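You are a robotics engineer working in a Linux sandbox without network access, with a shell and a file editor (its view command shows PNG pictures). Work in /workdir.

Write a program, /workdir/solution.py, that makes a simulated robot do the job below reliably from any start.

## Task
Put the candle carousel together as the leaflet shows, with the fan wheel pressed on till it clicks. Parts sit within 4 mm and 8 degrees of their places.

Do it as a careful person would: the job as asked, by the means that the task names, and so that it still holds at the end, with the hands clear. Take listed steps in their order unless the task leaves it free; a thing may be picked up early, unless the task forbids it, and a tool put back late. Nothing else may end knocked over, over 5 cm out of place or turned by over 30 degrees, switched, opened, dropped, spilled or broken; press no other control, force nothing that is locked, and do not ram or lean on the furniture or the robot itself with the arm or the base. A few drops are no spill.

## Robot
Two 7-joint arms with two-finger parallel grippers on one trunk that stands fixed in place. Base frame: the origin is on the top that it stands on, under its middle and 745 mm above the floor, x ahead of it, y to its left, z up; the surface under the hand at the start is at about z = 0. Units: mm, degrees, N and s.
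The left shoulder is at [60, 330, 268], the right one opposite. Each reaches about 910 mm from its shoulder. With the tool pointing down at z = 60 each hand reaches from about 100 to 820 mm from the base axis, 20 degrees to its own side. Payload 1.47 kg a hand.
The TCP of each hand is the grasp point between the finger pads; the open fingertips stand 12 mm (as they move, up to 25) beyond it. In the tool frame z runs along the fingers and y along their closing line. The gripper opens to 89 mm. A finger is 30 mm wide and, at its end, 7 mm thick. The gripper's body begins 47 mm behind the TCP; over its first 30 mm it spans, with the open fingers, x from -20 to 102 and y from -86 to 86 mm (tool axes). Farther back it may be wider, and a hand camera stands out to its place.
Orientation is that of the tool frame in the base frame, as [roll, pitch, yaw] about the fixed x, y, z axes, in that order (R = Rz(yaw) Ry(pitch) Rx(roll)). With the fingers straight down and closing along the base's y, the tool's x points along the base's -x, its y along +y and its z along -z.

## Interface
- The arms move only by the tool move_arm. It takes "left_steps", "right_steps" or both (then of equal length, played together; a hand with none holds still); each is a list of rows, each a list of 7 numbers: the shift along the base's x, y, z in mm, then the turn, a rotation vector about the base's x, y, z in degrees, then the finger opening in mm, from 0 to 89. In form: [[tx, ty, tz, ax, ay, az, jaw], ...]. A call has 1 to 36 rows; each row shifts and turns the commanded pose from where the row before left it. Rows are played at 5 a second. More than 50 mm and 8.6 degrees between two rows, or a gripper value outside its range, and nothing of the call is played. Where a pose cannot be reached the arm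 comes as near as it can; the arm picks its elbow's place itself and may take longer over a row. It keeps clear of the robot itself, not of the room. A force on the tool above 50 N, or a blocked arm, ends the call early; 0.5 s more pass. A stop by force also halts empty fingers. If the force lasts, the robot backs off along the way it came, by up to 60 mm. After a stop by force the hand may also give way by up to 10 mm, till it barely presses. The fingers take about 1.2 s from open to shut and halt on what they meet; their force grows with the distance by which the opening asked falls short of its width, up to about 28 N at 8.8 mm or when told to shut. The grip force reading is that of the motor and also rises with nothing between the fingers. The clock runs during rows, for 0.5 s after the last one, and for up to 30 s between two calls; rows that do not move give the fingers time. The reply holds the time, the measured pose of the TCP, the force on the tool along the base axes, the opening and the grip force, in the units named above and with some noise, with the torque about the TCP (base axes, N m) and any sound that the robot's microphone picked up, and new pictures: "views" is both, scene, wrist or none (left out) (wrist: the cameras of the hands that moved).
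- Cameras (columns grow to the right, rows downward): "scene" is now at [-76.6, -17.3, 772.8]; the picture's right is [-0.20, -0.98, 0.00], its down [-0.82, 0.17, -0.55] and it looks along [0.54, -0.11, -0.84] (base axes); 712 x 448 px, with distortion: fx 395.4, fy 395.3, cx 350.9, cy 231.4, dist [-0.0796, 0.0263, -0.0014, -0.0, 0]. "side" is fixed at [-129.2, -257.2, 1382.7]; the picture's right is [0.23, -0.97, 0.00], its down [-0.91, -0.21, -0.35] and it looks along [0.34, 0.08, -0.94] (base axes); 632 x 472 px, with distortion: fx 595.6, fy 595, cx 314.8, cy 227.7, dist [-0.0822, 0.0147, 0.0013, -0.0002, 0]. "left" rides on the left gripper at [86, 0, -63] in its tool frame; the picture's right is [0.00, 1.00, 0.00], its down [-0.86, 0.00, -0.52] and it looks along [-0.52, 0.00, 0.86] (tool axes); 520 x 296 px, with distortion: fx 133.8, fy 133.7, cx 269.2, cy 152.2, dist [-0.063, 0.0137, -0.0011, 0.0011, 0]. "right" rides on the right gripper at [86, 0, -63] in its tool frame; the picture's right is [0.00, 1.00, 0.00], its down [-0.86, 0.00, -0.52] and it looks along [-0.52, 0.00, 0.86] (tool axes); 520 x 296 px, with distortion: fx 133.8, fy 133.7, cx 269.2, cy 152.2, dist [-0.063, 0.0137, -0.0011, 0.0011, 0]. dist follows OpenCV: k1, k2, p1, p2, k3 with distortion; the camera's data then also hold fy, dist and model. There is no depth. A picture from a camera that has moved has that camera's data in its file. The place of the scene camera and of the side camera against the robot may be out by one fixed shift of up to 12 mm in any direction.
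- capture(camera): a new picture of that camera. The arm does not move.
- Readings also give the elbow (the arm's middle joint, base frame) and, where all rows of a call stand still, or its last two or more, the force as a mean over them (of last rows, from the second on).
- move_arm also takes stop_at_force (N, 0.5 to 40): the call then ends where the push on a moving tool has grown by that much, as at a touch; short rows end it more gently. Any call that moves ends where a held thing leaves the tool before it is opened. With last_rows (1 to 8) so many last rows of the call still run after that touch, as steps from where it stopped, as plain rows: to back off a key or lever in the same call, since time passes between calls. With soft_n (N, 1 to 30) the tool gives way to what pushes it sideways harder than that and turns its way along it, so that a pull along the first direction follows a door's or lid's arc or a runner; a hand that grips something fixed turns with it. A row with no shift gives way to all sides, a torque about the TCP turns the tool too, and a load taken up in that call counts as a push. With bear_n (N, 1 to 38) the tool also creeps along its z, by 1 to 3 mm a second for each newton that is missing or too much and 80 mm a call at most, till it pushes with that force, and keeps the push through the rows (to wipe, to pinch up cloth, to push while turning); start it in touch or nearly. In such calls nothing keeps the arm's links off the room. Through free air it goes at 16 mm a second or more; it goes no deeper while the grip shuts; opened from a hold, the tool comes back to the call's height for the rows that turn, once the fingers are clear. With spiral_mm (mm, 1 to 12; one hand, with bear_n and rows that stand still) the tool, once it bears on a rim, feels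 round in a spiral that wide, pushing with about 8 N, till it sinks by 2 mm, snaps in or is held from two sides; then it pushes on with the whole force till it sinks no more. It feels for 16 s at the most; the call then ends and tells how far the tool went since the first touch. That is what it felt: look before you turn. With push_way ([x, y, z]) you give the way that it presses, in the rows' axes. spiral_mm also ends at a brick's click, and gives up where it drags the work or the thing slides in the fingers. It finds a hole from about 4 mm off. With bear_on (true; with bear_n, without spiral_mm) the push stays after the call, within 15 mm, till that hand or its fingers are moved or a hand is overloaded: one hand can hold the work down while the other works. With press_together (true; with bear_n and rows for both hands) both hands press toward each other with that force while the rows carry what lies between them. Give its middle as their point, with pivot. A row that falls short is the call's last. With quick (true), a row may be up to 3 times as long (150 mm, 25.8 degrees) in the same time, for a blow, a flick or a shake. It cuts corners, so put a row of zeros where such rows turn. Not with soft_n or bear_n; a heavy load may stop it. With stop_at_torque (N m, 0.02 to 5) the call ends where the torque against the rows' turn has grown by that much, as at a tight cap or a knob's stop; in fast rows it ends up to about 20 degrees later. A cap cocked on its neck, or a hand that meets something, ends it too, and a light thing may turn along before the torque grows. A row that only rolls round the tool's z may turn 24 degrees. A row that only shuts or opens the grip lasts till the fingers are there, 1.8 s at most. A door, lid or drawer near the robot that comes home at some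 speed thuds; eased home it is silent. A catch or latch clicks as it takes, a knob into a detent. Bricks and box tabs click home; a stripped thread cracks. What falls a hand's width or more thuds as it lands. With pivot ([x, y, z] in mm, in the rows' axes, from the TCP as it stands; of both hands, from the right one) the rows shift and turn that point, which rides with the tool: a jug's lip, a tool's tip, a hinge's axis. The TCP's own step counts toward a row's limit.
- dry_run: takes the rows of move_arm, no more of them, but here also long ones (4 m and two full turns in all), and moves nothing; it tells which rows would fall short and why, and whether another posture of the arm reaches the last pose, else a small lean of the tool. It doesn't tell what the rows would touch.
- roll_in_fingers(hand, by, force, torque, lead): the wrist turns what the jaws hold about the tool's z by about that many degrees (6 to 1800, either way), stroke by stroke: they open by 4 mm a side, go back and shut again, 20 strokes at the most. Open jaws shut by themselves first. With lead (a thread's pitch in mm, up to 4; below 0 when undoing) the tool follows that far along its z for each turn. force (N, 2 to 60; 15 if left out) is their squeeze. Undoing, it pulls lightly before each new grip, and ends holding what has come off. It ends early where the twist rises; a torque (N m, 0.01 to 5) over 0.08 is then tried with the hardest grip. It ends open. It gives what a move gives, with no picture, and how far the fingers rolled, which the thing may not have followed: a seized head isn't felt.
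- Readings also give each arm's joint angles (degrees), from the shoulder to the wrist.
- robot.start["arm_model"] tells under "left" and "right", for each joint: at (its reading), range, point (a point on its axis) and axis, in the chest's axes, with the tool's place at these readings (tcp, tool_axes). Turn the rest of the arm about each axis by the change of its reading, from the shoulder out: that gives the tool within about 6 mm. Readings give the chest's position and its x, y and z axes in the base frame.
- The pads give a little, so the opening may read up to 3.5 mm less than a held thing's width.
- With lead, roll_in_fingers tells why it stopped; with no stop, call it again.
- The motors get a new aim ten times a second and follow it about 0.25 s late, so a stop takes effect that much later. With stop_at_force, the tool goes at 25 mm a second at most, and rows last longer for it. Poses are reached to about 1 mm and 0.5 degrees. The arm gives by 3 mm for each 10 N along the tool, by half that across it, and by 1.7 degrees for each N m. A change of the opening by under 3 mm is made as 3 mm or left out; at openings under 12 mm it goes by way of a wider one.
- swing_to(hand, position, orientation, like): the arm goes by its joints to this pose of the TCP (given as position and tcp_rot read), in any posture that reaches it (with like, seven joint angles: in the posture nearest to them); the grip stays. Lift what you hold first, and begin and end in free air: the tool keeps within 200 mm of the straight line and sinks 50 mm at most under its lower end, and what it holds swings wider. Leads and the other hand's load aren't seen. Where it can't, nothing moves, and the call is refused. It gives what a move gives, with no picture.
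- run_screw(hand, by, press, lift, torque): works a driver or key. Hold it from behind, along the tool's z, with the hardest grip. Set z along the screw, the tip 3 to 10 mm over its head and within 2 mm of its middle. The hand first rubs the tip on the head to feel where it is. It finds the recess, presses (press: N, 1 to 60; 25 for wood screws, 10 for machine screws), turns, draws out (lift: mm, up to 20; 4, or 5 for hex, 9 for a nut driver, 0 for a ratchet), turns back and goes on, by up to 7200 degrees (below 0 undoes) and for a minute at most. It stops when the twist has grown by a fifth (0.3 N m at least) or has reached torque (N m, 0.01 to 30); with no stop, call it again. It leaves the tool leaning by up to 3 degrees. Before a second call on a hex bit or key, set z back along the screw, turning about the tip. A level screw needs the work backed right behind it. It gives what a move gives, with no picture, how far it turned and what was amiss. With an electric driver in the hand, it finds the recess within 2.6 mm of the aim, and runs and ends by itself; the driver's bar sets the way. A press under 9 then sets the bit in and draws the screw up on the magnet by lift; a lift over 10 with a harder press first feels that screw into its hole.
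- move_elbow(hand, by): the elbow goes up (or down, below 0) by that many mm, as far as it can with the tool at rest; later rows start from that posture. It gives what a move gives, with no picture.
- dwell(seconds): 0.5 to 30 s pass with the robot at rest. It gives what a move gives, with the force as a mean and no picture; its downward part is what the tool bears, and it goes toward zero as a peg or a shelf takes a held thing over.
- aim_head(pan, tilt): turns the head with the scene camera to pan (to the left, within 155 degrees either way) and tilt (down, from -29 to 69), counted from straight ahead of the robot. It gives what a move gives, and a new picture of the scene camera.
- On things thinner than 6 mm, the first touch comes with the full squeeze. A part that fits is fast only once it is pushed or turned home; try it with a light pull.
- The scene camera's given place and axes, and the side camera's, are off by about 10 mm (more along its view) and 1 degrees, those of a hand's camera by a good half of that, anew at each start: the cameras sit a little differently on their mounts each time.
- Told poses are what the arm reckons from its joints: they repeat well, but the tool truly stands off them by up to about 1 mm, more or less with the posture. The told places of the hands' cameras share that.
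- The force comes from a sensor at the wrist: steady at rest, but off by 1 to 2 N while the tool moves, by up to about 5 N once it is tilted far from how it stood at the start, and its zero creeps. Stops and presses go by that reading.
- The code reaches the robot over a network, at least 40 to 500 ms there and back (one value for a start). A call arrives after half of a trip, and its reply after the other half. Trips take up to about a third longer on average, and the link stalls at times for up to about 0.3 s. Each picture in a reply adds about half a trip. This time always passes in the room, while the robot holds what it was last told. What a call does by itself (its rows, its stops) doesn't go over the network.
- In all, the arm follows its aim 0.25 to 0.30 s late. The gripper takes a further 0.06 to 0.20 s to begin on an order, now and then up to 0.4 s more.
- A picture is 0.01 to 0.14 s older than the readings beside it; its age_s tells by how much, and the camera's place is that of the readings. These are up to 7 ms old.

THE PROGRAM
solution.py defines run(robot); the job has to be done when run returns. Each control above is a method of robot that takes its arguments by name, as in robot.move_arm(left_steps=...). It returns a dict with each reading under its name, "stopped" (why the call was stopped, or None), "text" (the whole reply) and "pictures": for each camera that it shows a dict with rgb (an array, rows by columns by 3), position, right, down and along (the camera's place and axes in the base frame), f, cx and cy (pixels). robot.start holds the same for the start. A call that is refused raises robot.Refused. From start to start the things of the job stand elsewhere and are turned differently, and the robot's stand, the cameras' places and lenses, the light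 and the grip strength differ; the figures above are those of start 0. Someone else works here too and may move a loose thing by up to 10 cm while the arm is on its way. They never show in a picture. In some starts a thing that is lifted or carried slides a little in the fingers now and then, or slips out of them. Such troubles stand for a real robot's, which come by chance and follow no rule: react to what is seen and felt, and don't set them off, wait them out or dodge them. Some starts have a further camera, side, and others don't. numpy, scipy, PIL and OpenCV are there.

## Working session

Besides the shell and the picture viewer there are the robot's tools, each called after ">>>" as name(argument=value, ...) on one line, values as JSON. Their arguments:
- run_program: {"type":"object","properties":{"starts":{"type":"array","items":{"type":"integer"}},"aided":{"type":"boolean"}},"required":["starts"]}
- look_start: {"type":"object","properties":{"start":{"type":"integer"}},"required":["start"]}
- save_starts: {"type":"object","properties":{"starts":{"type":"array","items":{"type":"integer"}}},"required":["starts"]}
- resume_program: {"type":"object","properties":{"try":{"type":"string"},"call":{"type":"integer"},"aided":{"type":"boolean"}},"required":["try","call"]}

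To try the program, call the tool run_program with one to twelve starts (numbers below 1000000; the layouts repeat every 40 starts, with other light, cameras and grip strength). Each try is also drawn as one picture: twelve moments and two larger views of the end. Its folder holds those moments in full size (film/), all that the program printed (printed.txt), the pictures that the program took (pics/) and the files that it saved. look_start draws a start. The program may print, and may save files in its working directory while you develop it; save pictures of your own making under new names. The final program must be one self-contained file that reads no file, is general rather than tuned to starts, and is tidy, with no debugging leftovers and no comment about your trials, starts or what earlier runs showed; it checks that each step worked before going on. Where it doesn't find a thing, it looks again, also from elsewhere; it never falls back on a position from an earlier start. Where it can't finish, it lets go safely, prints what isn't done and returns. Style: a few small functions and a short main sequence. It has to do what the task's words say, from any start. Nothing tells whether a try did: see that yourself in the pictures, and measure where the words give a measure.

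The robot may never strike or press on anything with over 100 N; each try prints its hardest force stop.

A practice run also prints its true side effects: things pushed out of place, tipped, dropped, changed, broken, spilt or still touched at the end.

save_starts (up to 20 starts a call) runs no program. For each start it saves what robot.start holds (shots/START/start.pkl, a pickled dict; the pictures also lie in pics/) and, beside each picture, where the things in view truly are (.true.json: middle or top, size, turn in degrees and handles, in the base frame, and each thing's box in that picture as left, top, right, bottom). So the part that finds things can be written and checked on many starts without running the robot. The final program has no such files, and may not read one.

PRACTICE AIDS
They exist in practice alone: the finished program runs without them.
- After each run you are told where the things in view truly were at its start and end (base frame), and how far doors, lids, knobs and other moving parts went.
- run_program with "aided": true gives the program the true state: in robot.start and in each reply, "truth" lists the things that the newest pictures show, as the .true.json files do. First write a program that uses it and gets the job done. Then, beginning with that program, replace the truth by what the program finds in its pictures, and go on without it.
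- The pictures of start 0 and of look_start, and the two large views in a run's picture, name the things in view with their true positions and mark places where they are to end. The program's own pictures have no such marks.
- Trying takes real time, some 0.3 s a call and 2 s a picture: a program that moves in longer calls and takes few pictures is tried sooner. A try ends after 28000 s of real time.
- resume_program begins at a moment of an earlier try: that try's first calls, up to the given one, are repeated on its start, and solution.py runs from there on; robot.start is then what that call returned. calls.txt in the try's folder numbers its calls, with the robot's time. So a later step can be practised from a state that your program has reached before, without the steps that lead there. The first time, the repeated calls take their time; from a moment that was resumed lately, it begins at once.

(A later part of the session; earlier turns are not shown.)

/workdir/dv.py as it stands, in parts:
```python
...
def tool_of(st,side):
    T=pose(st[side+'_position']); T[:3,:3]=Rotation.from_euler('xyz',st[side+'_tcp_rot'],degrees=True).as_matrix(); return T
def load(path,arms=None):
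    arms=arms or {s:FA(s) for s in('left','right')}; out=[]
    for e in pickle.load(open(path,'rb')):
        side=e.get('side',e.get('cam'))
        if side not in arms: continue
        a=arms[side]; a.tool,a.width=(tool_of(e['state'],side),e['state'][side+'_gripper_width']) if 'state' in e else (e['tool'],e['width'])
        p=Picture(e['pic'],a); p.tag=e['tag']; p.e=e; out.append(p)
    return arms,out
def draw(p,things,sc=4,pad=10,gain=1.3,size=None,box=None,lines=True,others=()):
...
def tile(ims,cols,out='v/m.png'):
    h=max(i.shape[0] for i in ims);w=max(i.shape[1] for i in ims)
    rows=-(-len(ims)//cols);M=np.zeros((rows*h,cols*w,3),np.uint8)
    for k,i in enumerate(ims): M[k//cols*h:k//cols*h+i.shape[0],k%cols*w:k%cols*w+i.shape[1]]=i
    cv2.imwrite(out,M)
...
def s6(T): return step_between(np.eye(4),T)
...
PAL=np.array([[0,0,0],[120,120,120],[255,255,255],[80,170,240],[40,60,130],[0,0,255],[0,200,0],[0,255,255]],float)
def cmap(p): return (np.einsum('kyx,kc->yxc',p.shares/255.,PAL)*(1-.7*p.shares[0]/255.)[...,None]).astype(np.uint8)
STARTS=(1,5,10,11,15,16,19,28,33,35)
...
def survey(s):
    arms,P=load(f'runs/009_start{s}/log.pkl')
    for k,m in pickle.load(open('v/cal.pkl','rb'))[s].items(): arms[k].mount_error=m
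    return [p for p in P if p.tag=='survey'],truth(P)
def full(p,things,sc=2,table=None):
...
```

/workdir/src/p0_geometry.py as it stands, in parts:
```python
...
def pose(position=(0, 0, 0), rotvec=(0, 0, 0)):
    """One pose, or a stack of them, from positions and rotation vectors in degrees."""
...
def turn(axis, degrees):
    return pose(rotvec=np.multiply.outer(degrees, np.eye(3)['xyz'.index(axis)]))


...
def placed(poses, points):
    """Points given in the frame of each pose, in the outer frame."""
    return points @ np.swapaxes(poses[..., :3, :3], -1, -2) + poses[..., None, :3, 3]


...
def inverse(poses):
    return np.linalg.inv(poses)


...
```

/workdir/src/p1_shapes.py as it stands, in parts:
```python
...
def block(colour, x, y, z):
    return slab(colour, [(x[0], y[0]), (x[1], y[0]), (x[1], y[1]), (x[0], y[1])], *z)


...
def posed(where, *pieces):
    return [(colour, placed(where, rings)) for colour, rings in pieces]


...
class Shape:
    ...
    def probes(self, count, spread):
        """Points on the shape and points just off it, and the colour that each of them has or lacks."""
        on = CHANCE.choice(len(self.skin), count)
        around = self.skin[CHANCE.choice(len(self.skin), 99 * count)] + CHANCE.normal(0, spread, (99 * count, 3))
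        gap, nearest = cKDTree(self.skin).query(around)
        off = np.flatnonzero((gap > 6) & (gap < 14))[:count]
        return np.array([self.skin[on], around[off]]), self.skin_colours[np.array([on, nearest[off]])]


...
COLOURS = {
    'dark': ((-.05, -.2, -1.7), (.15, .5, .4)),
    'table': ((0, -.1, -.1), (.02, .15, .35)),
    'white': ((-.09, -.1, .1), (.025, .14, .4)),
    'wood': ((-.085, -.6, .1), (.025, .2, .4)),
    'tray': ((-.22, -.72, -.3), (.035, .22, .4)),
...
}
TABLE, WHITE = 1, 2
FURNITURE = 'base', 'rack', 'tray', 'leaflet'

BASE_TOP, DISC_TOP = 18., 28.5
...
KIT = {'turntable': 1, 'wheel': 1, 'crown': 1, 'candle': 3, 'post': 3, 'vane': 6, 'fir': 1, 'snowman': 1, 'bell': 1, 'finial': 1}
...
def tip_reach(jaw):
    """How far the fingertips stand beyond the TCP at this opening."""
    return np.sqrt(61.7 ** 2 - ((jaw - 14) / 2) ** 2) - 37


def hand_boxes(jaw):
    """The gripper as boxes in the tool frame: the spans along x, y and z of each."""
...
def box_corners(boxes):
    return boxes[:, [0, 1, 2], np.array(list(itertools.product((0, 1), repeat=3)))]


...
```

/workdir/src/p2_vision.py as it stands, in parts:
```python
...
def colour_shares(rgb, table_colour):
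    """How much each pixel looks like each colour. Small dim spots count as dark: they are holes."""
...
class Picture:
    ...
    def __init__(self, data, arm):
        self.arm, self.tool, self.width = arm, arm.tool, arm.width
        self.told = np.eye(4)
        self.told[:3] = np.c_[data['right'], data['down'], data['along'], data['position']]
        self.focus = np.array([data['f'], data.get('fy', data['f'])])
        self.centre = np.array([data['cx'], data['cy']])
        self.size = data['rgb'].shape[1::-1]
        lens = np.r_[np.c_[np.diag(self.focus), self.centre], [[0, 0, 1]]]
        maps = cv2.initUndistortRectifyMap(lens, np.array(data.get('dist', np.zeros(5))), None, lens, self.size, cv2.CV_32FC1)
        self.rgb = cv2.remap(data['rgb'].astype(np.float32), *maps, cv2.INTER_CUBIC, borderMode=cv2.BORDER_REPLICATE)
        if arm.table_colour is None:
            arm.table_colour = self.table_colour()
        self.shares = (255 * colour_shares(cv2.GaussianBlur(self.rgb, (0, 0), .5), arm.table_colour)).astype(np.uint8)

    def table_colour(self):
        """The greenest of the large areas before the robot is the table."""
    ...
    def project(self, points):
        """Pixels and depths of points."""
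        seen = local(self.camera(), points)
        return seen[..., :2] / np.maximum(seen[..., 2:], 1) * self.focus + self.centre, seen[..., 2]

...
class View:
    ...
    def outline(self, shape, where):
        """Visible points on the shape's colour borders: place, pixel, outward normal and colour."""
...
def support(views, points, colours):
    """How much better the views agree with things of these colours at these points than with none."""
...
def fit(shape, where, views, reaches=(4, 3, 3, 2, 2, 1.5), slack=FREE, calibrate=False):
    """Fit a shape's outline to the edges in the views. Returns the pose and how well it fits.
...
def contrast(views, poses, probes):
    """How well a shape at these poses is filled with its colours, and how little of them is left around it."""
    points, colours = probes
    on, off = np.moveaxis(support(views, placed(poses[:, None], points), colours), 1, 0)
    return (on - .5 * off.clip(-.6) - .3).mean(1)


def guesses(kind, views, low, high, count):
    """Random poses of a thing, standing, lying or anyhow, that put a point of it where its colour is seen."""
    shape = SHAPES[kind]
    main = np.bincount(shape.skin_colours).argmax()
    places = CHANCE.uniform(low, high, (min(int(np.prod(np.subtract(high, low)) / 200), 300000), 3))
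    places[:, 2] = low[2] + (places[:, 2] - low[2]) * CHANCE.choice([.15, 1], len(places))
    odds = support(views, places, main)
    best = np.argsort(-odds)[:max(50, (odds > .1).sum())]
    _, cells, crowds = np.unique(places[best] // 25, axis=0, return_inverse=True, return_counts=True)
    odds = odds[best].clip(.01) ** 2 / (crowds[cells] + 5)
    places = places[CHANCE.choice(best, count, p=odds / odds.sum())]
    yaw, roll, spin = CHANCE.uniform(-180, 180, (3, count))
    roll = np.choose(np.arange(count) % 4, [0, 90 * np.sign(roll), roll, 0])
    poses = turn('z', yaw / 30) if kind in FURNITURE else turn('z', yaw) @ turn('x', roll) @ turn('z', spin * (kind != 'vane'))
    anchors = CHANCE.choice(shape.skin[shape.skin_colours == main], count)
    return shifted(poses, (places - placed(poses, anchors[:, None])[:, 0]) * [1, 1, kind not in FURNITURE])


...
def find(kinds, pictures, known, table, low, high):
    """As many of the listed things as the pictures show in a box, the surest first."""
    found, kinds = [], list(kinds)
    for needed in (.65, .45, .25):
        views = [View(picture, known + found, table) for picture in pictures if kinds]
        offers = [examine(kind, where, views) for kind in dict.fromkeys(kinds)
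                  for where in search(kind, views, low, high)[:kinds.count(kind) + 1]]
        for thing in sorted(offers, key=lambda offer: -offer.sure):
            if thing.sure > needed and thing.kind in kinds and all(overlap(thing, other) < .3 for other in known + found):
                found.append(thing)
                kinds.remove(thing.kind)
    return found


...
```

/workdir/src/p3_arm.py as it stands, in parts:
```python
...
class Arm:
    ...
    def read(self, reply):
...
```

View /workdir/v/m.png

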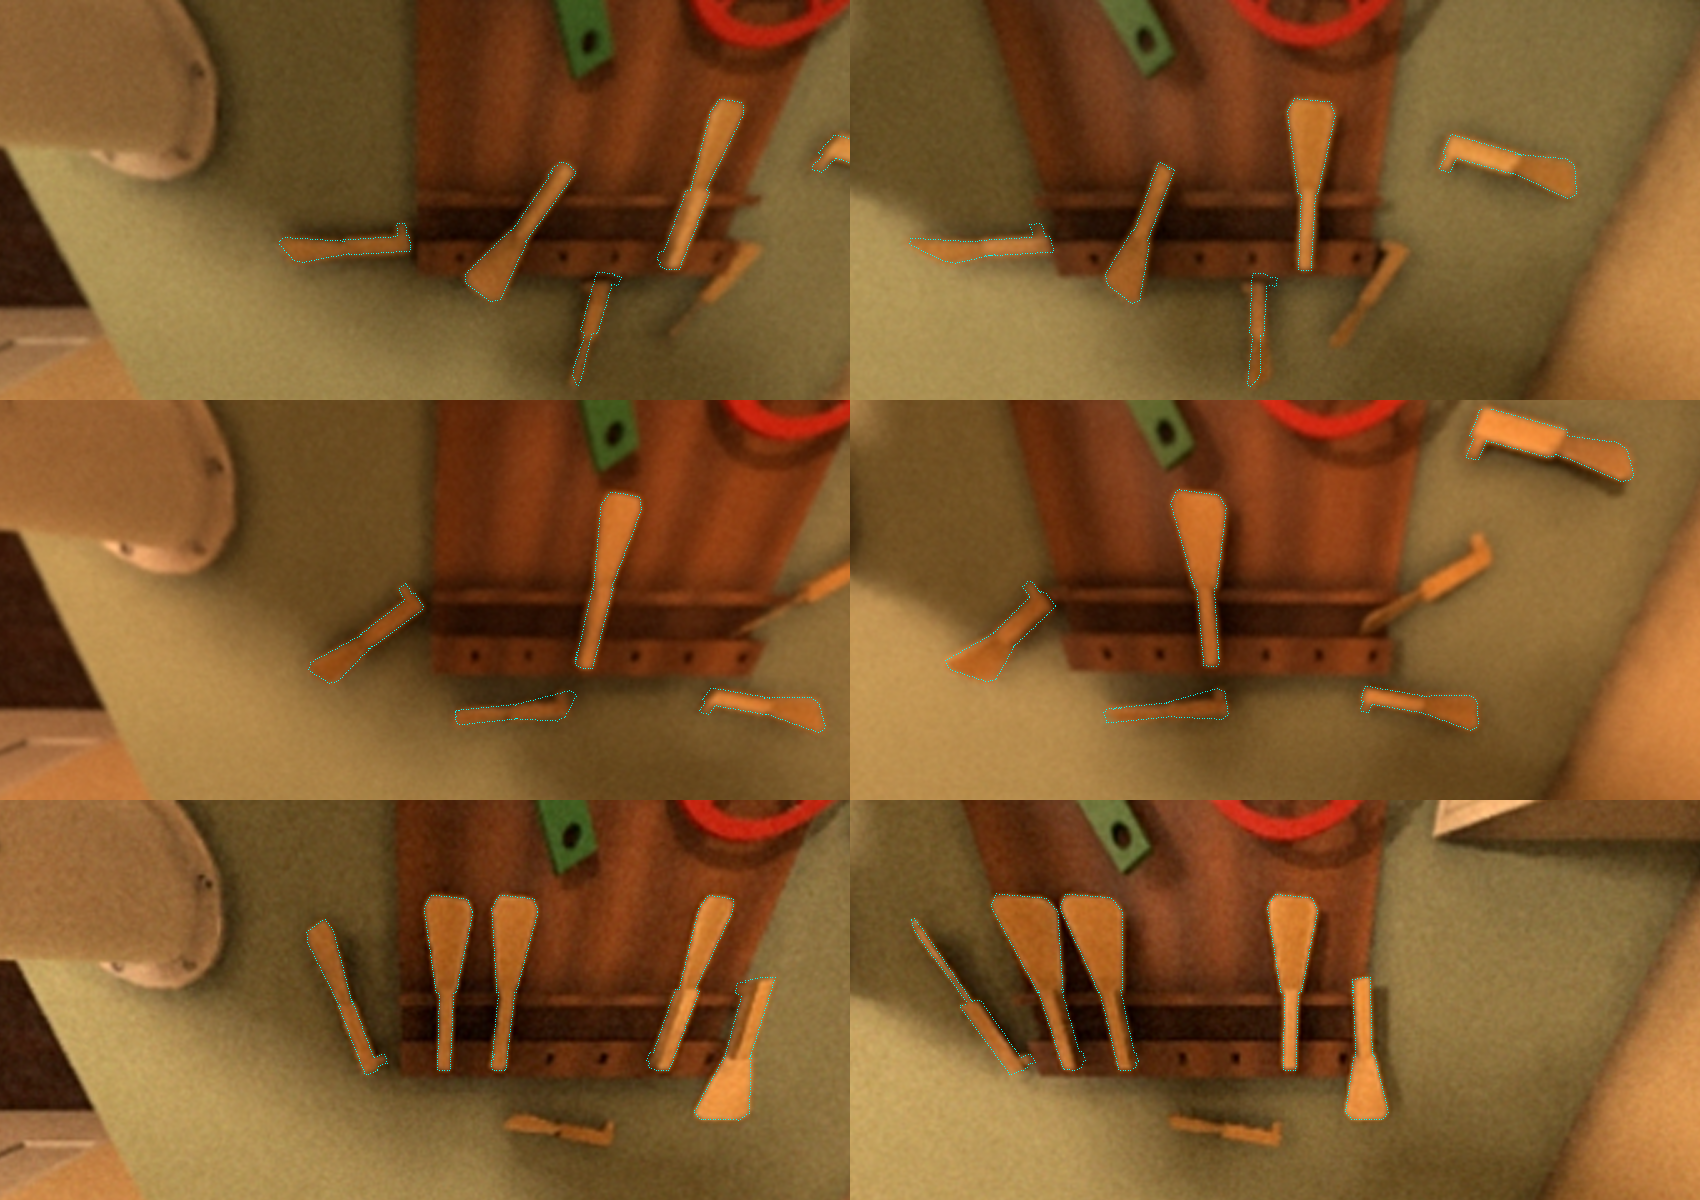

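```bash
cd /workdir; python - <<'E'
s=open('src/p2_vision.py').read()
s=s.replace("""        self.shares = (255 * colour_shares(cv2.GaussianBlur(self.rgb, (0, 0), .5), arm.table_colour)).astype(np.uint8)
""","""        shares = (255 * colour_shares(cv2.GaussianBlur(self.rgb, (0, 0), .5), arm.table_colour)).astype(np.uint8)
        self.shares = np.array([*shares, *(cv2.dilate(share, np.ones((3, 3))) for share in shares)])
""")
s=s.replace("support(views, placed(poses[:, None], points), colours), 1, 0)","support(views, placed(poses[:, None], points), colours + [[NEARBY], [0]]), 1, 0)")
s=s.replace("return (on - .5 * off.clip(-.6) - .3).mean(1)","return (on - .7 * off.clip(-.6) - .7).mean(1)")
s=s.replace("odds = support(views, places, main)","odds = support(views, places, main + NEARBY) - .2")
s=s.replace("for other in known + found):","for other in known + found if other.kind in KIT):").replace("kinds.count(kind) + 1]","kinds.count(kind) + 2]")
open('src/p2_vision.py','w').write(s)
s=open('src/p1_shapes.py').read()
s=s.replace("TABLE, WHITE = 1, 2\n","TABLE, WHITE = 1, 2\nNEARBY = len(COLOURS)  # Added to a colour's number: that colour within a pixel.\n").replace("(gap > 6) & (gap < 14)","(gap > 4) & (gap < 11)")
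open('src/p1_shapes.py','w').write(s)
s=open('dv.py').read()
s=s.replace("p.shares/255.,PAL","p.shares[:8]/255.,PAL")
open('dv.py','w').write(s)
E
export OMP_NUM_THREADS=1 OPENBLAS_NUM_THREADS=1; time python t.py
```

```text
1 base 0.73 rack 0.40 tray 0.57 leaflet 0.43[-196.    1.    0.] 34s
 |tur 0.53 |whe 0.67 |cro 0.81 |can 0.72 0.69 0.68 |pos 0.76 0.70 0.69 |van 0.87 0.82 0.69(?) 0.61 0.57(?) 0.53 |fir 0.56 |sno 0.74 |bel MISSING LOST[302.0, 292.0, 25.0] |fin 0.68
5 base 0.84 rack 0.36 tray 0.58 leaflet 0.10[-201.   11.   -0.] 26s
 |tur 0.65 |whe 0.68 |cro 0.82 |can 0.84 0.80 0.75 |pos 0.86 0.84 0.83 |van 1.02(?) 0.86 0.79 0.78(?) 0.74 0.55(t41) |fir 0.93 |sno 0.65 |bel 0.69 |fin 0.90
10 base 0.85 rack 0.38 tray 0.53 leaflet 0.40[-200.    1.   -0.] 26s
 |tur 0.52 |whe 0.69 |cro 0.84 |can 0.85 0.85 0.78 |pos 0.75 0.70 0.69 |van 0.92 0.86 0.77(?) 0.76(?) 0.74 0.48 |fir 0.94 |sno 0.66 |bel 0.74 |fin 0.91
11 base 0.81 rack 0.38 tray 0.47 leaflet 0.54[-202.    3.    0.] 34s
 |tur 0.49 |whe 0.63 |cro 0.78 |can 0.81 0.67(d14) 0.75 |pos 0.77 0.73 0.72 |van 0.87 0.83 0.71(?) 0.65(?) 0.53 0.46(d9) |fir 0.53 |sno 0.74 |bel 0.70 |fin 0.85
15 base 0.86 rack 0.31 tray 0.38 leaflet 0.36[-198.    1.   -0.] 34s
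 |tur 0.48 |whe 0.51 |cro 0.68 |can 0.74 0.73 0.77 |pos 0.73 0.66 0.70 |van 0.79(?) 0.73 0.66 0.61 0.49 0.27(?) |fir 0.70 |sno 0.61 |bel 0.61 |fin 0.78
16 base 0.88 rack 0.38 tray 0.61 leaflet 0.50[-197.   -9.   -1.] 27s
 |tur 0.70 |whe 0.68 |cro 0.83 |can 0.84 0.80 0.78 |pos 0.78 0.73 0.72 |van 0.92(?) 0.92 0.91 0.69(?) 0.71 0.60(t89) |fir 0.75(t14) |sno 0.56 |bel 0.71 |fin 0.80(t17)
19 base 0.79 rack 0.25 tray 0.56 leaflet 0.37[-201.    0.   -0.] 32s
 |tur 0.56 |whe 0.56 |cro 0.72 |can 0.85 0.79 0.69 |pos 0.81 0.75 0.68 |van 0.78 0.65 0.59 0.56(?) 0.62(?) 0.26 |fir 0.92 |sno 0.62 |bel 0.68 |fin 0.91
28 base 0.80 rack 0.29 tray 0.57 leaflet 0.50[-193.  -35.   -0.] 28s
 |tur 0.64 |whe 0.68 |cro 0.82 |can 0.82 0.77 0.75 |pos 0.76 0.71 0.69 |van 0.92(?) 0.90 0.84 0.81 0.81 0.43(?) |fir 0.69 |sno 0.70 |bel 0.65 |fin 0.70
33 base 0.81 rack 0.33 tray 0.42 leaflet 0.44[-197.    1.   -1.] 34s
 |tur 0.47 |whe 0.68 |cro 0.82 |can 0.68 0.66 0.65 |pos 0.70 0.68 0.65 |van 0.95(?) 0.73 0.72 0.73 0.53 0.53(?) |fir 0.87 |sno 0.69 |bel 0.65 |fin MISSING
35 base 0.85 rack 0.37 tray 0.48 leaflet 0.44[-201.    1.   -0.] 34s
 |tur 0.54 |whe 0.69 |cro 0.84 |can 0.76 0.76 0.78 |pos 0.76 0.68 0.67 |van 0.79(?) 0.77 0.81 0.77(?) 0.75 0.68 |fir 0.99 |sno 0.60 |bel 0.62 |fin 0.57(t100)
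real	2m43.495s
user	5m13.064s
sys	0m4.234s
```

```bash
cd /workdir
cp t.py t_find.py; cat > t.py <<'E'
from dv import *
class NV(View):
    def __init__(s,p): s.picture=p; s.depths=np.full(p.size[::-1],1e4)
def make(hw,t1,t2,l1,tip,gap,dx):
    f=[block('dark',(dx-hw,dx+hw),(gap,gap+t1),(tip-l1,tip)),block('dark',(dx-hw,dx+hw),(gap,gap+t2),(tip-39,tip-l1))]
    return f+posed(turn('z',180)@pose([-2*dx,0,0]),*f)
par=dict(hw=15.5,t1=6.5,t2=12,l1=9,tip=tip_reach(89),gap=44.5,dx=0); poses=[];views=[];ims=[]
for s in STARTS[:6]:
    P,T=survey(s)
    for side in ('left','right'):
        ps=[p for p in P if p.arm.side==side]
        for p in ps: p.told=inverse(p.tool)@p.told
        sh=Shape(make(**par)); T,sc=fit(sh,np.eye(4),[NV(p) for p in ps],(4,3,2,2,1.5),np.array([9,9,9,.01,.01,.01])); print(s,side,s6(T)[:3],'%.2f'%sc,s6(ps[0].arm.mount_error))
        if s==1: ims.append(draw(ps[1],[],sc=3,box=[[130,140],[400,290]],pad=0,gain=3)); o=NV(ps[1]).outline(sh,T); im=ims[-1][::-1,::-1].copy(); [cv2.circle(im,tuple(((uv-[130,140]+.5)*3).astype(int).tolist()),0,(255,255,0)) for uv in o[1]]; ims[-1]=im
a,H=load('runs/008_start40/log.pkl'); 
for p in [p for p in H if p.tag[0]=='v' and p.arm.side=='left'][:2]:
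    tool=tool_of(p.e['state'],'right'); im=cv2.resize(np.clip(p.rgb[...,::-1],0,255).astype(np.uint8),None,fx=3,fy=3,interpolation=cv2.INTER_CUBIC)
    for c in placed(tool,box_corners(hand_boxes(10))): cv2.polylines(im,[cv2.convexHull((3*p.project(c)[0]).astype(np.int32))],True,(255,255,0))
    ims.append(im[250:888,400:1210])
tile(ims,2)
E
python t.py
```

```text
1 left [-2.24  0.36 -0.37] 0.19 [ 2.16  0.    2.86  0.4   0.09 -0.24]
1 right [ 0.85  0.55 -1.59] 0.18 [ 2.3   0.26  1.06  0.23 -0.4   0.1 ]
5 left [ 0.24 -1.12 -1.83] 0.28 [-1.01 -4.35 -2.    0.02 -0.04  0.37]
5 right [ 1.56  0.11 -2.03] 0.23 [-4.54 -3.82 -4.83 -0.27  0.28  0.21]
10 left [-0.03 -0.25 -1.8 ] 0.24 [ 2.65 -3.19 -5.08 -0.9   0.51  0.54]
10 right [ 0.57  0.44 -1.75] 0.24 [-0.16  2.1   0.07  0.27  0.21  0.22]
11 left [ 0.26  1.32 -2.28] 0.27 [-0.45  1.92 -3.55 -1.03  0.12  0.18]
11 right [ 1.2  -0.43 -1.58] 0.22 [-3.85 -2.17  2.22  0.23 -0.4  -0.97]
15 left [ 0.2   1.28 -1.79] 0.23 [ 2.28 -0.81  3.29 -0.15  0.    0.48]
15 right [ 1.   -0.45 -1.62] 0.17 [ 4.91  0.72 -7.55 -0.93  0.87  0.46]
16 left [ 1.25 -1.04 -2.32] 0.29 [ 4.29 -0.96 -1.49  0.06 -0.48 -0.28]
16 right [-0.73 -0.26 -1.36] 0.21 [  7.16  -1.85 -10.04  -0.05   0.17  -0.  ]
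```

```bash
cd /workdir && ls && cat build.sh && cat src/p0_geometry.py && cat src/p1_shapes.py
```

```text
base0.py
build.sh
cal0.py
cal0_left.npy
cal0_right.npy
cal1.py
cal1_left.npy
cal1_right.npy
dump.py
dv.py
e1.py
e2.py
e3.py
e4.py
e5.py
geo.py
kin0.py
mont.py
ortho.py
pics
runs
shots
solution.py
src
start0
survey.py
t.py
t2.py
t_find.py
v
#!/bin/bash
cd /workdir/src; cat "$@" > ../solution.py
"""Put the candle carousel together.

Every part has a shape model. The hand cameras find it and fit that shape to their
pictures; a grasp is chosen that is free both where the part lies and where it goes.
The part is measured again in the fingers, felt into its hole, and checked by eye.
Units are mm, degrees and N. A pose is a 4 x 4 matrix in the robot's base frame.
"""
import itertools

import cv2
import numpy as np
from scipy.spatial import cKDTree
from scipy.spatial.distance import cdist
from scipy.spatial.transform import Rotation

UP = np.array([0., 0., 1.])
CHANCE = np.random.default_rng(0)


class Trouble(Exception):
    """A step did not work; its part has to be looked for and tried again."""


# ---------------------------------------------------------------- geometry

def pose(position=(0, 0, 0), rotvec=(0, 0, 0)):
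    """One pose, or a stack of them, from positions and rotation vectors in degrees."""
    position, rotvec = np.broadcast_arrays(np.array(position, float), np.array(rotvec, float))
    result = np.zeros(position.shape[:-1] + (4, 4))
    turns = Rotation.from_rotvec(np.radians(rotvec).reshape(-1, 3)).as_matrix()
    result[..., :3, :3] = turns.reshape(position.shape + (3,))
    result[..., :3, 3] = position
    result[..., 3, 3] = 1
    return result


def turn(axis, degrees):
    return pose(rotvec=np.multiply.outer(degrees, np.eye(3)['xyz'.index(axis)]))


def shifted(poses, offset):
    result = np.array(poses, float)
    result[..., :3, 3] += offset
    return result


def nudged(poses, step):
    """Shift poses by step[:3] and turn them about their own origin by step[3:]."""
    result = pose(rotvec=step[..., 3:]) @ poses
    result[..., :3, 3] = poses[..., :3, 3] + step[..., :3]
    return result


def step_between(start, end):
    """The step that nudges start into end."""
    turns = end[..., :3, :3] @ np.swapaxes(start[..., :3, :3], -1, -2)
    rotvec = Rotation.from_matrix(turns.reshape(-1, 3, 3)).as_rotvec(degrees=True)
    return np.concatenate([end[..., :3, 3] - start[..., :3, 3], rotvec.reshape(turns.shape[:-1])], -1)


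def placed(poses, points):
    """Points given in the frame of each pose, in the outer frame."""
    return points @ np.swapaxes(poses[..., :3, :3], -1, -2) + poses[..., None, :3, 3]


def local(poses, points):
    """Points given in the outer frame, in the frame of each pose."""
    return (points - poses[..., None, :3, 3]) @ poses[..., :3, :3]


def length(vectors):
    return np.linalg.norm(vectors, axis=-1)


def unit(vectors):
    return vectors / (length(vectors)[..., None] + 1e-9)


def inverse(poses):
    return np.linalg.inv(poses)


def pointing_down(yaw, tilt=0):
    """Tool orientation: camera toward yaw, fingers tilted toward the camera's side."""
    return turn('z', yaw) @ turn('x', 180) @ turn('y', tilt)


# ---------------------------------------------------------------- shapes
# A shape is a list of convex pieces; a piece is a colour and a stack of rings of points.

def turned(colour, *profile, at=(0, 0, 0)):
    """A round piece from (height, radius) pairs."""
    angles = np.linspace(0, 2 * np.pi, 20 if max(r for _, r in profile) < 24 else 72, endpoint=False)
    return colour, np.array([np.c_[r * np.cos(angles), r * np.sin(angles), h + 0 * angles] for h, r in profile]) + at


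def slab(colour, outline, low, high):
    return colour, np.array([np.c_[outline, np.full(len(outline), z)] for z in (low, high)], float)


def block(colour, x, y, z):
    return slab(colour, [(x[0], y[0]), (x[1], y[0]), (x[1], y[1]), (x[0], y[1])], *z)


def hole(radius, x, y, z):
    return turned('dark', (0, radius), at=(x, y, z))


def posed(where, *pieces):
    return [(colour, placed(where, rings)) for colour, rings in pieces]


def round_about(count, *pieces):
    return [piece for k in range(count) for piece in posed(turn('z', 360 * k / count), *pieces)]


def skin(rings, spacing):
    """Points all over the surface of a piece."""
    ends = rings[[0, -1]].mean(1, keepdims=True) + 0 * rings[:1]
    grid = np.concatenate([ends[:1], rings, ends[1:]])
    grid = np.concatenate([grid, grid[:, :1]], 1)
    for _ in range(2):
        counts = (length(np.diff(grid, axis=0)).max(1) / spacing).astype(int) + 1
        grid = np.concatenate([np.linspace(a, b, n + 1) for a, b, n in zip(grid, grid[1:], counts)]).swapaxes(0, 1)
    points = grid.reshape(-1, 3)
    return points[np.unique(np.round(points / spacing), axis=0, return_index=True)[1]]


class Shape:
    def __init__(self, pieces, spacing=3.):
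        self.spacing = spacing
        self.corners = np.concatenate([rings.reshape(-1, 3) for _, rings in pieces])
        self.ends = np.cumsum([0] + [rings.size // 3 for _, rings in pieces])
        self.heights = np.array([rings[..., 2].mean() for _, rings in pieces])
        self.colours = np.array([list(COLOURS).index(colour) for colour, _ in pieces])
        skins = [skin(rings, spacing) for _, rings in pieces]
        self.skin = np.concatenate(skins)
        self.skin_colours = np.repeat(self.colours, [len(points) for points in skins])
        self.middle = (self.corners.min(0) + self.corners.max(0)) / 2
        self.radius = length(self.corners - self.middle).max()

    def probes(self, count, spread):
        """Points on the shape and points just off it, and the colour that each of them has or lacks."""
        on = CHANCE.choice(len(self.skin), count)
        around = self.skin[CHANCE.choice(len(self.skin), 99 * count)] + CHANCE.normal(0, spread, (99 * count, 3))
        gap, nearest = cKDTree(self.skin).query(around)
        off = np.flatnonzero((gap > 4) & (gap < 11))[:count]
        return np.array([self.skin[on], around[off]]), self.skin_colours[np.array([on, nearest[off]])]


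# Middle and spread of each colour: greenness, blueness and brightness against the table's.
COLOURS = {
    'dark': ((-.05, -.2, -1.7), (.15, .5, .4)),
    'table': ((0, -.1, -.1), (.02, .15, .35)),
    'white': ((-.09, -.1, .1), (.025, .14, .4)),
    'wood': ((-.085, -.6, .1), (.025, .2, .4)),
    'tray': ((-.22, -.72, -.3), (.035, .22, .4)),
    'red': ((-.72, -1.35, -.1), (.2, .45, .4)),
    'green': ((.38, -.15, -.9), (.13, .22, .4)),
    'gold': ((.12, -1.45, -.1), (.1, .4, .45)),
}
TABLE, WHITE = 1, 2
NEARBY = len(COLOURS)  # Added to a colour's number: that colour within a pixel.
FURNITURE = 'base', 'rack', 'tray', 'leaflet'

BASE_TOP, DISC_TOP = 18., 28.5
POST_RING, CANDLE_RING, FIGURE_RING, VANE_RING = 64., 83., 30.5, 20.


def vane_pieces():
    blade = slab('wood', [(48, -8), (95.5, -18.5), (102, -13.5), (102, 13.5), (95.5, 18.5), (48, 8)], -1, 1)
    return [block('wood', (-3.6, 3.6), (-2.3, 2.3), (0, 10)), block('wood', (-6, 50), (-5, 5), (10, 22)),
            *posed(pose((0, 0, 16), (30, 0, 0)), blade)]


def wheel_pieces():
    rim = slab('red', [(56, -4.9), (56, 4.9), (63.8, 5.6), (63.8, -5.6)], -4.6, 0)
    socket = block('dark', (VANE_RING - 4.15, VANE_RING + 4.15), (-3.15, 3.15), (0, 0))
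    spoke = posed(turn('z', 30), block('red', (29, 57), (-2, 2), (-4.7, -.9)))
    return [turned('red', (-25, 12), (-14.5, 12)), turned('red', (-14.5, 30), (0, 30)), hole(4, 0, 0, 0),
            *round_about(36, rim), *round_about(6, socket, *spoke)]


SHAPES = {
    'leaflet': Shape(posed(pose((0, 0, 5.6), (0, 30.4, 0)), *(block('white', (0, 1), (y, y + 70), (z, z + 78))
                                                              for y in range(-210, 210, 70) for z in range(0, 312, 78))), 8.),
    'stand': Shape([block('white', (5, 200), (-212, 212), (0, 6))], 8.),
    'rack': Shape([block('tray', (-144, 125), (-14, 257), (0, 8.5)), block('tray', (-144, 125), (-14, 12), (8.5, 26.5)),
                   block('tray', (-144, 125), (37.5, 45), (8.5, 26.5)), turned('tray', (8.5, 22), (26, 22), at=(-70, 184, 0))], 5.),
    'tray': Shape([block('tray', (-124.5, 124.5), (-110.5, 110.5), (0, 22))], 5.),
    'robot': Shape([turned('dark', (0, 75), (500, 75)), *(turned('white', (0, 65), (200, 65), at=(60, y, 0)) for y in (-330, 330))], 8.),
    'base': Shape([turned('wood', (3, 100), (BASE_TOP, 100)), hole(5, 0, 0, BASE_TOP),
                   *round_about(3, hole(5, POST_RING, 0, BASE_TOP), hole(7.2, -CANDLE_RING, 0, BASE_TOP + 1))], 5.),
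    'turntable': Shape([turned('wood', (0, 3), (1.5, 4.5), (15.5, 4.5)), turned('red', (15.5, 48), (DISC_TOP, 48)),
                        turned('wood', (DISC_TOP, 7), (82, 7), (85, 4)), turned('wood', (85, 4), (159, 4)),
                        *round_about(3, hole(4.1, FIGURE_RING, 0, DISC_TOP))]),
    'fir': Shape([turned('wood', (0, 2.5), (1.5, 4), (8, 4)), turned('tray', (8, 6.5), (14.5, 6.5)),
                  turned('green', (14.5, 13), (31, 8)), turned('green', (31, 10.8), (44, 6)),
                  turned('green', (44, 8), (62, .8))], 2.),
    'snowman': Shape([turned('wood', (0, 2.5), (1.5, 4), (8, 4)),
                      turned('white', (8, 8.5), (12, 11), (19, 12.5), (25, 11), (30, 7)), turned('red', (30, 7.7), (33, 7.7)),
                      turned('white', (33, 7), (38, 9), (43, 7.5), (46, 4)), turned('dark', (46, 8.8), (47.5, 8.8)),
                      turned('dark', (47.5, 5.8), (56, 5.8))], 2.),
    'bell': Shape([turned('wood', (0, 2.5), (1.5, 4), (8, 4)), turned('gold', (8, 13), (11, 13), (16, 10)),
                   turned('gold', (16, 10), (26, 9), (34, 7.8), (38, 6), (41, 3.3)), turned('wood', (41, 3.3), (49, 3.3))], 2.),
    'post': Shape([turned('wood', (0, 3), (1.5, 4.5), (13.5, 4.5)), turned('wood', (13.5, 9), (25, 9), (28, 6.5)),
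                   turned('wood', (28, 6.5), (37, 8.2), (88, 8.2), (96, 6.5)), turned('wood', (96, 6.5), (99, 9), (113.5, 9)),
                   turned('wood', (113.5, 4.5), (125.5, 4.5), (127, 3))]),
    'crown': Shape([turned('green', (-10, 17.5), (0, 17.5)), hole(5.1, 0, 0, 0),
                    *round_about(3, block('green', (0, 76), (-12, 12), (-10, 0)), hole(5.6, POST_RING, 0, 0))]),
    'candle': Shape([turned('red', (0, 5.5), (1.5, 7), (68, 7), (74, 2))]),
    'wheel': Shape(wheel_pieces()),
    'vane': Shape(vane_pieces(), 2.),
    'finial': Shape([turned('gold', (0, 2.3), (1.5, 3.7), (9, 3.7)), turned('gold', (9, 7.8), (13, 7.8), (15, 4.7)),
                     turned('gold', (15, 4.7), (24, 4.7)),
                     turned('gold', (24, 4), (27, 7), (32, 8.5), (37, 7), (40, 3)), turned('gold', (40, 1.8), (49, 1.8))], 2.),
}

KIT = {'turntable': 1, 'wheel': 1, 'crown': 1, 'candle': 3, 'post': 3, 'vane': 6, 'fir': 1, 'snowman': 1, 'bell': 1, 'finial': 1}

# Turns and shifts about a shape's middle that a search may take for the right pose.
LOOKALIKES = {
    'base': turn('z', [0, 30, 60, 90]), 'turntable': turn('z', [0, 30, 60, 90]),
    'leaflet': pose([(x, y, 0) for x in (-30, 0, 30) for y in (-30, 0, 30)]), 'crown': turn('x', [0]), 'tray': turn('x', [0]), 'rack': turn('x', [0]),
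    'wheel': np.concatenate([turn('z', [0, 20, 40]), turn('z', [0, 20, 40]) @ turn('x', 180)]),
    'vane': np.concatenate([turn('x', range(0, 360, 45)), turn('x', range(0, 360, 90)) @ turn('z', 180)]),
}


def tip_reach(jaw):
    """How far the fingertips stand beyond the TCP at this opening."""
    return np.sqrt(61.7 ** 2 - ((jaw - 14) / 2) ** 2) - 37


def hand_boxes(jaw):
    """The gripper as boxes in the tool frame: the spans along x, y and z of each."""
    tip, gap = tip_reach(jaw), jaw / 2
    finger = [((-15.5, 15.5), (gap, gap + 6.5), (tip - 9, tip)), ((-15.5, 15.5), (gap, gap + 12), (tip - 39, tip - 9)),
              ((-14, 14), (gap, gap + 30), (tip - 50, tip - 39)), ((-14, 14), (0, gap + 48), (tip - 85, tip - 50))]
    body = [((-30, 30), (-55, 55), (-80, -47)), ((-38, 38), (-55, 55), (-150, -80)), ((-58, -30), (-25, 25), (-117, -70)),
            ((30, 110), (-18, 18), (-110, -58)), ((-45, 45), (-45, 45), (-290, -150))]
    return np.array(finger + [(x, (-y[1], -y[0]), z) for x, y, z in finger] + body)


def box_corners(boxes):
    return boxes[:, [0, 1, 2], np.array(list(itertools.product((0, 1), repeat=3)))]


class Thing:
    def __init__(self, kind, where, sure=1.):
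        self.kind, self.pose, self.sure, self.shape = kind, where, sure, SHAPES[kind]

    def middle(self):
        return placed(self.pose, self.shape.middle[None])[0]

    def points(self):
        return placed(self.pose, self.shape.skin)
```

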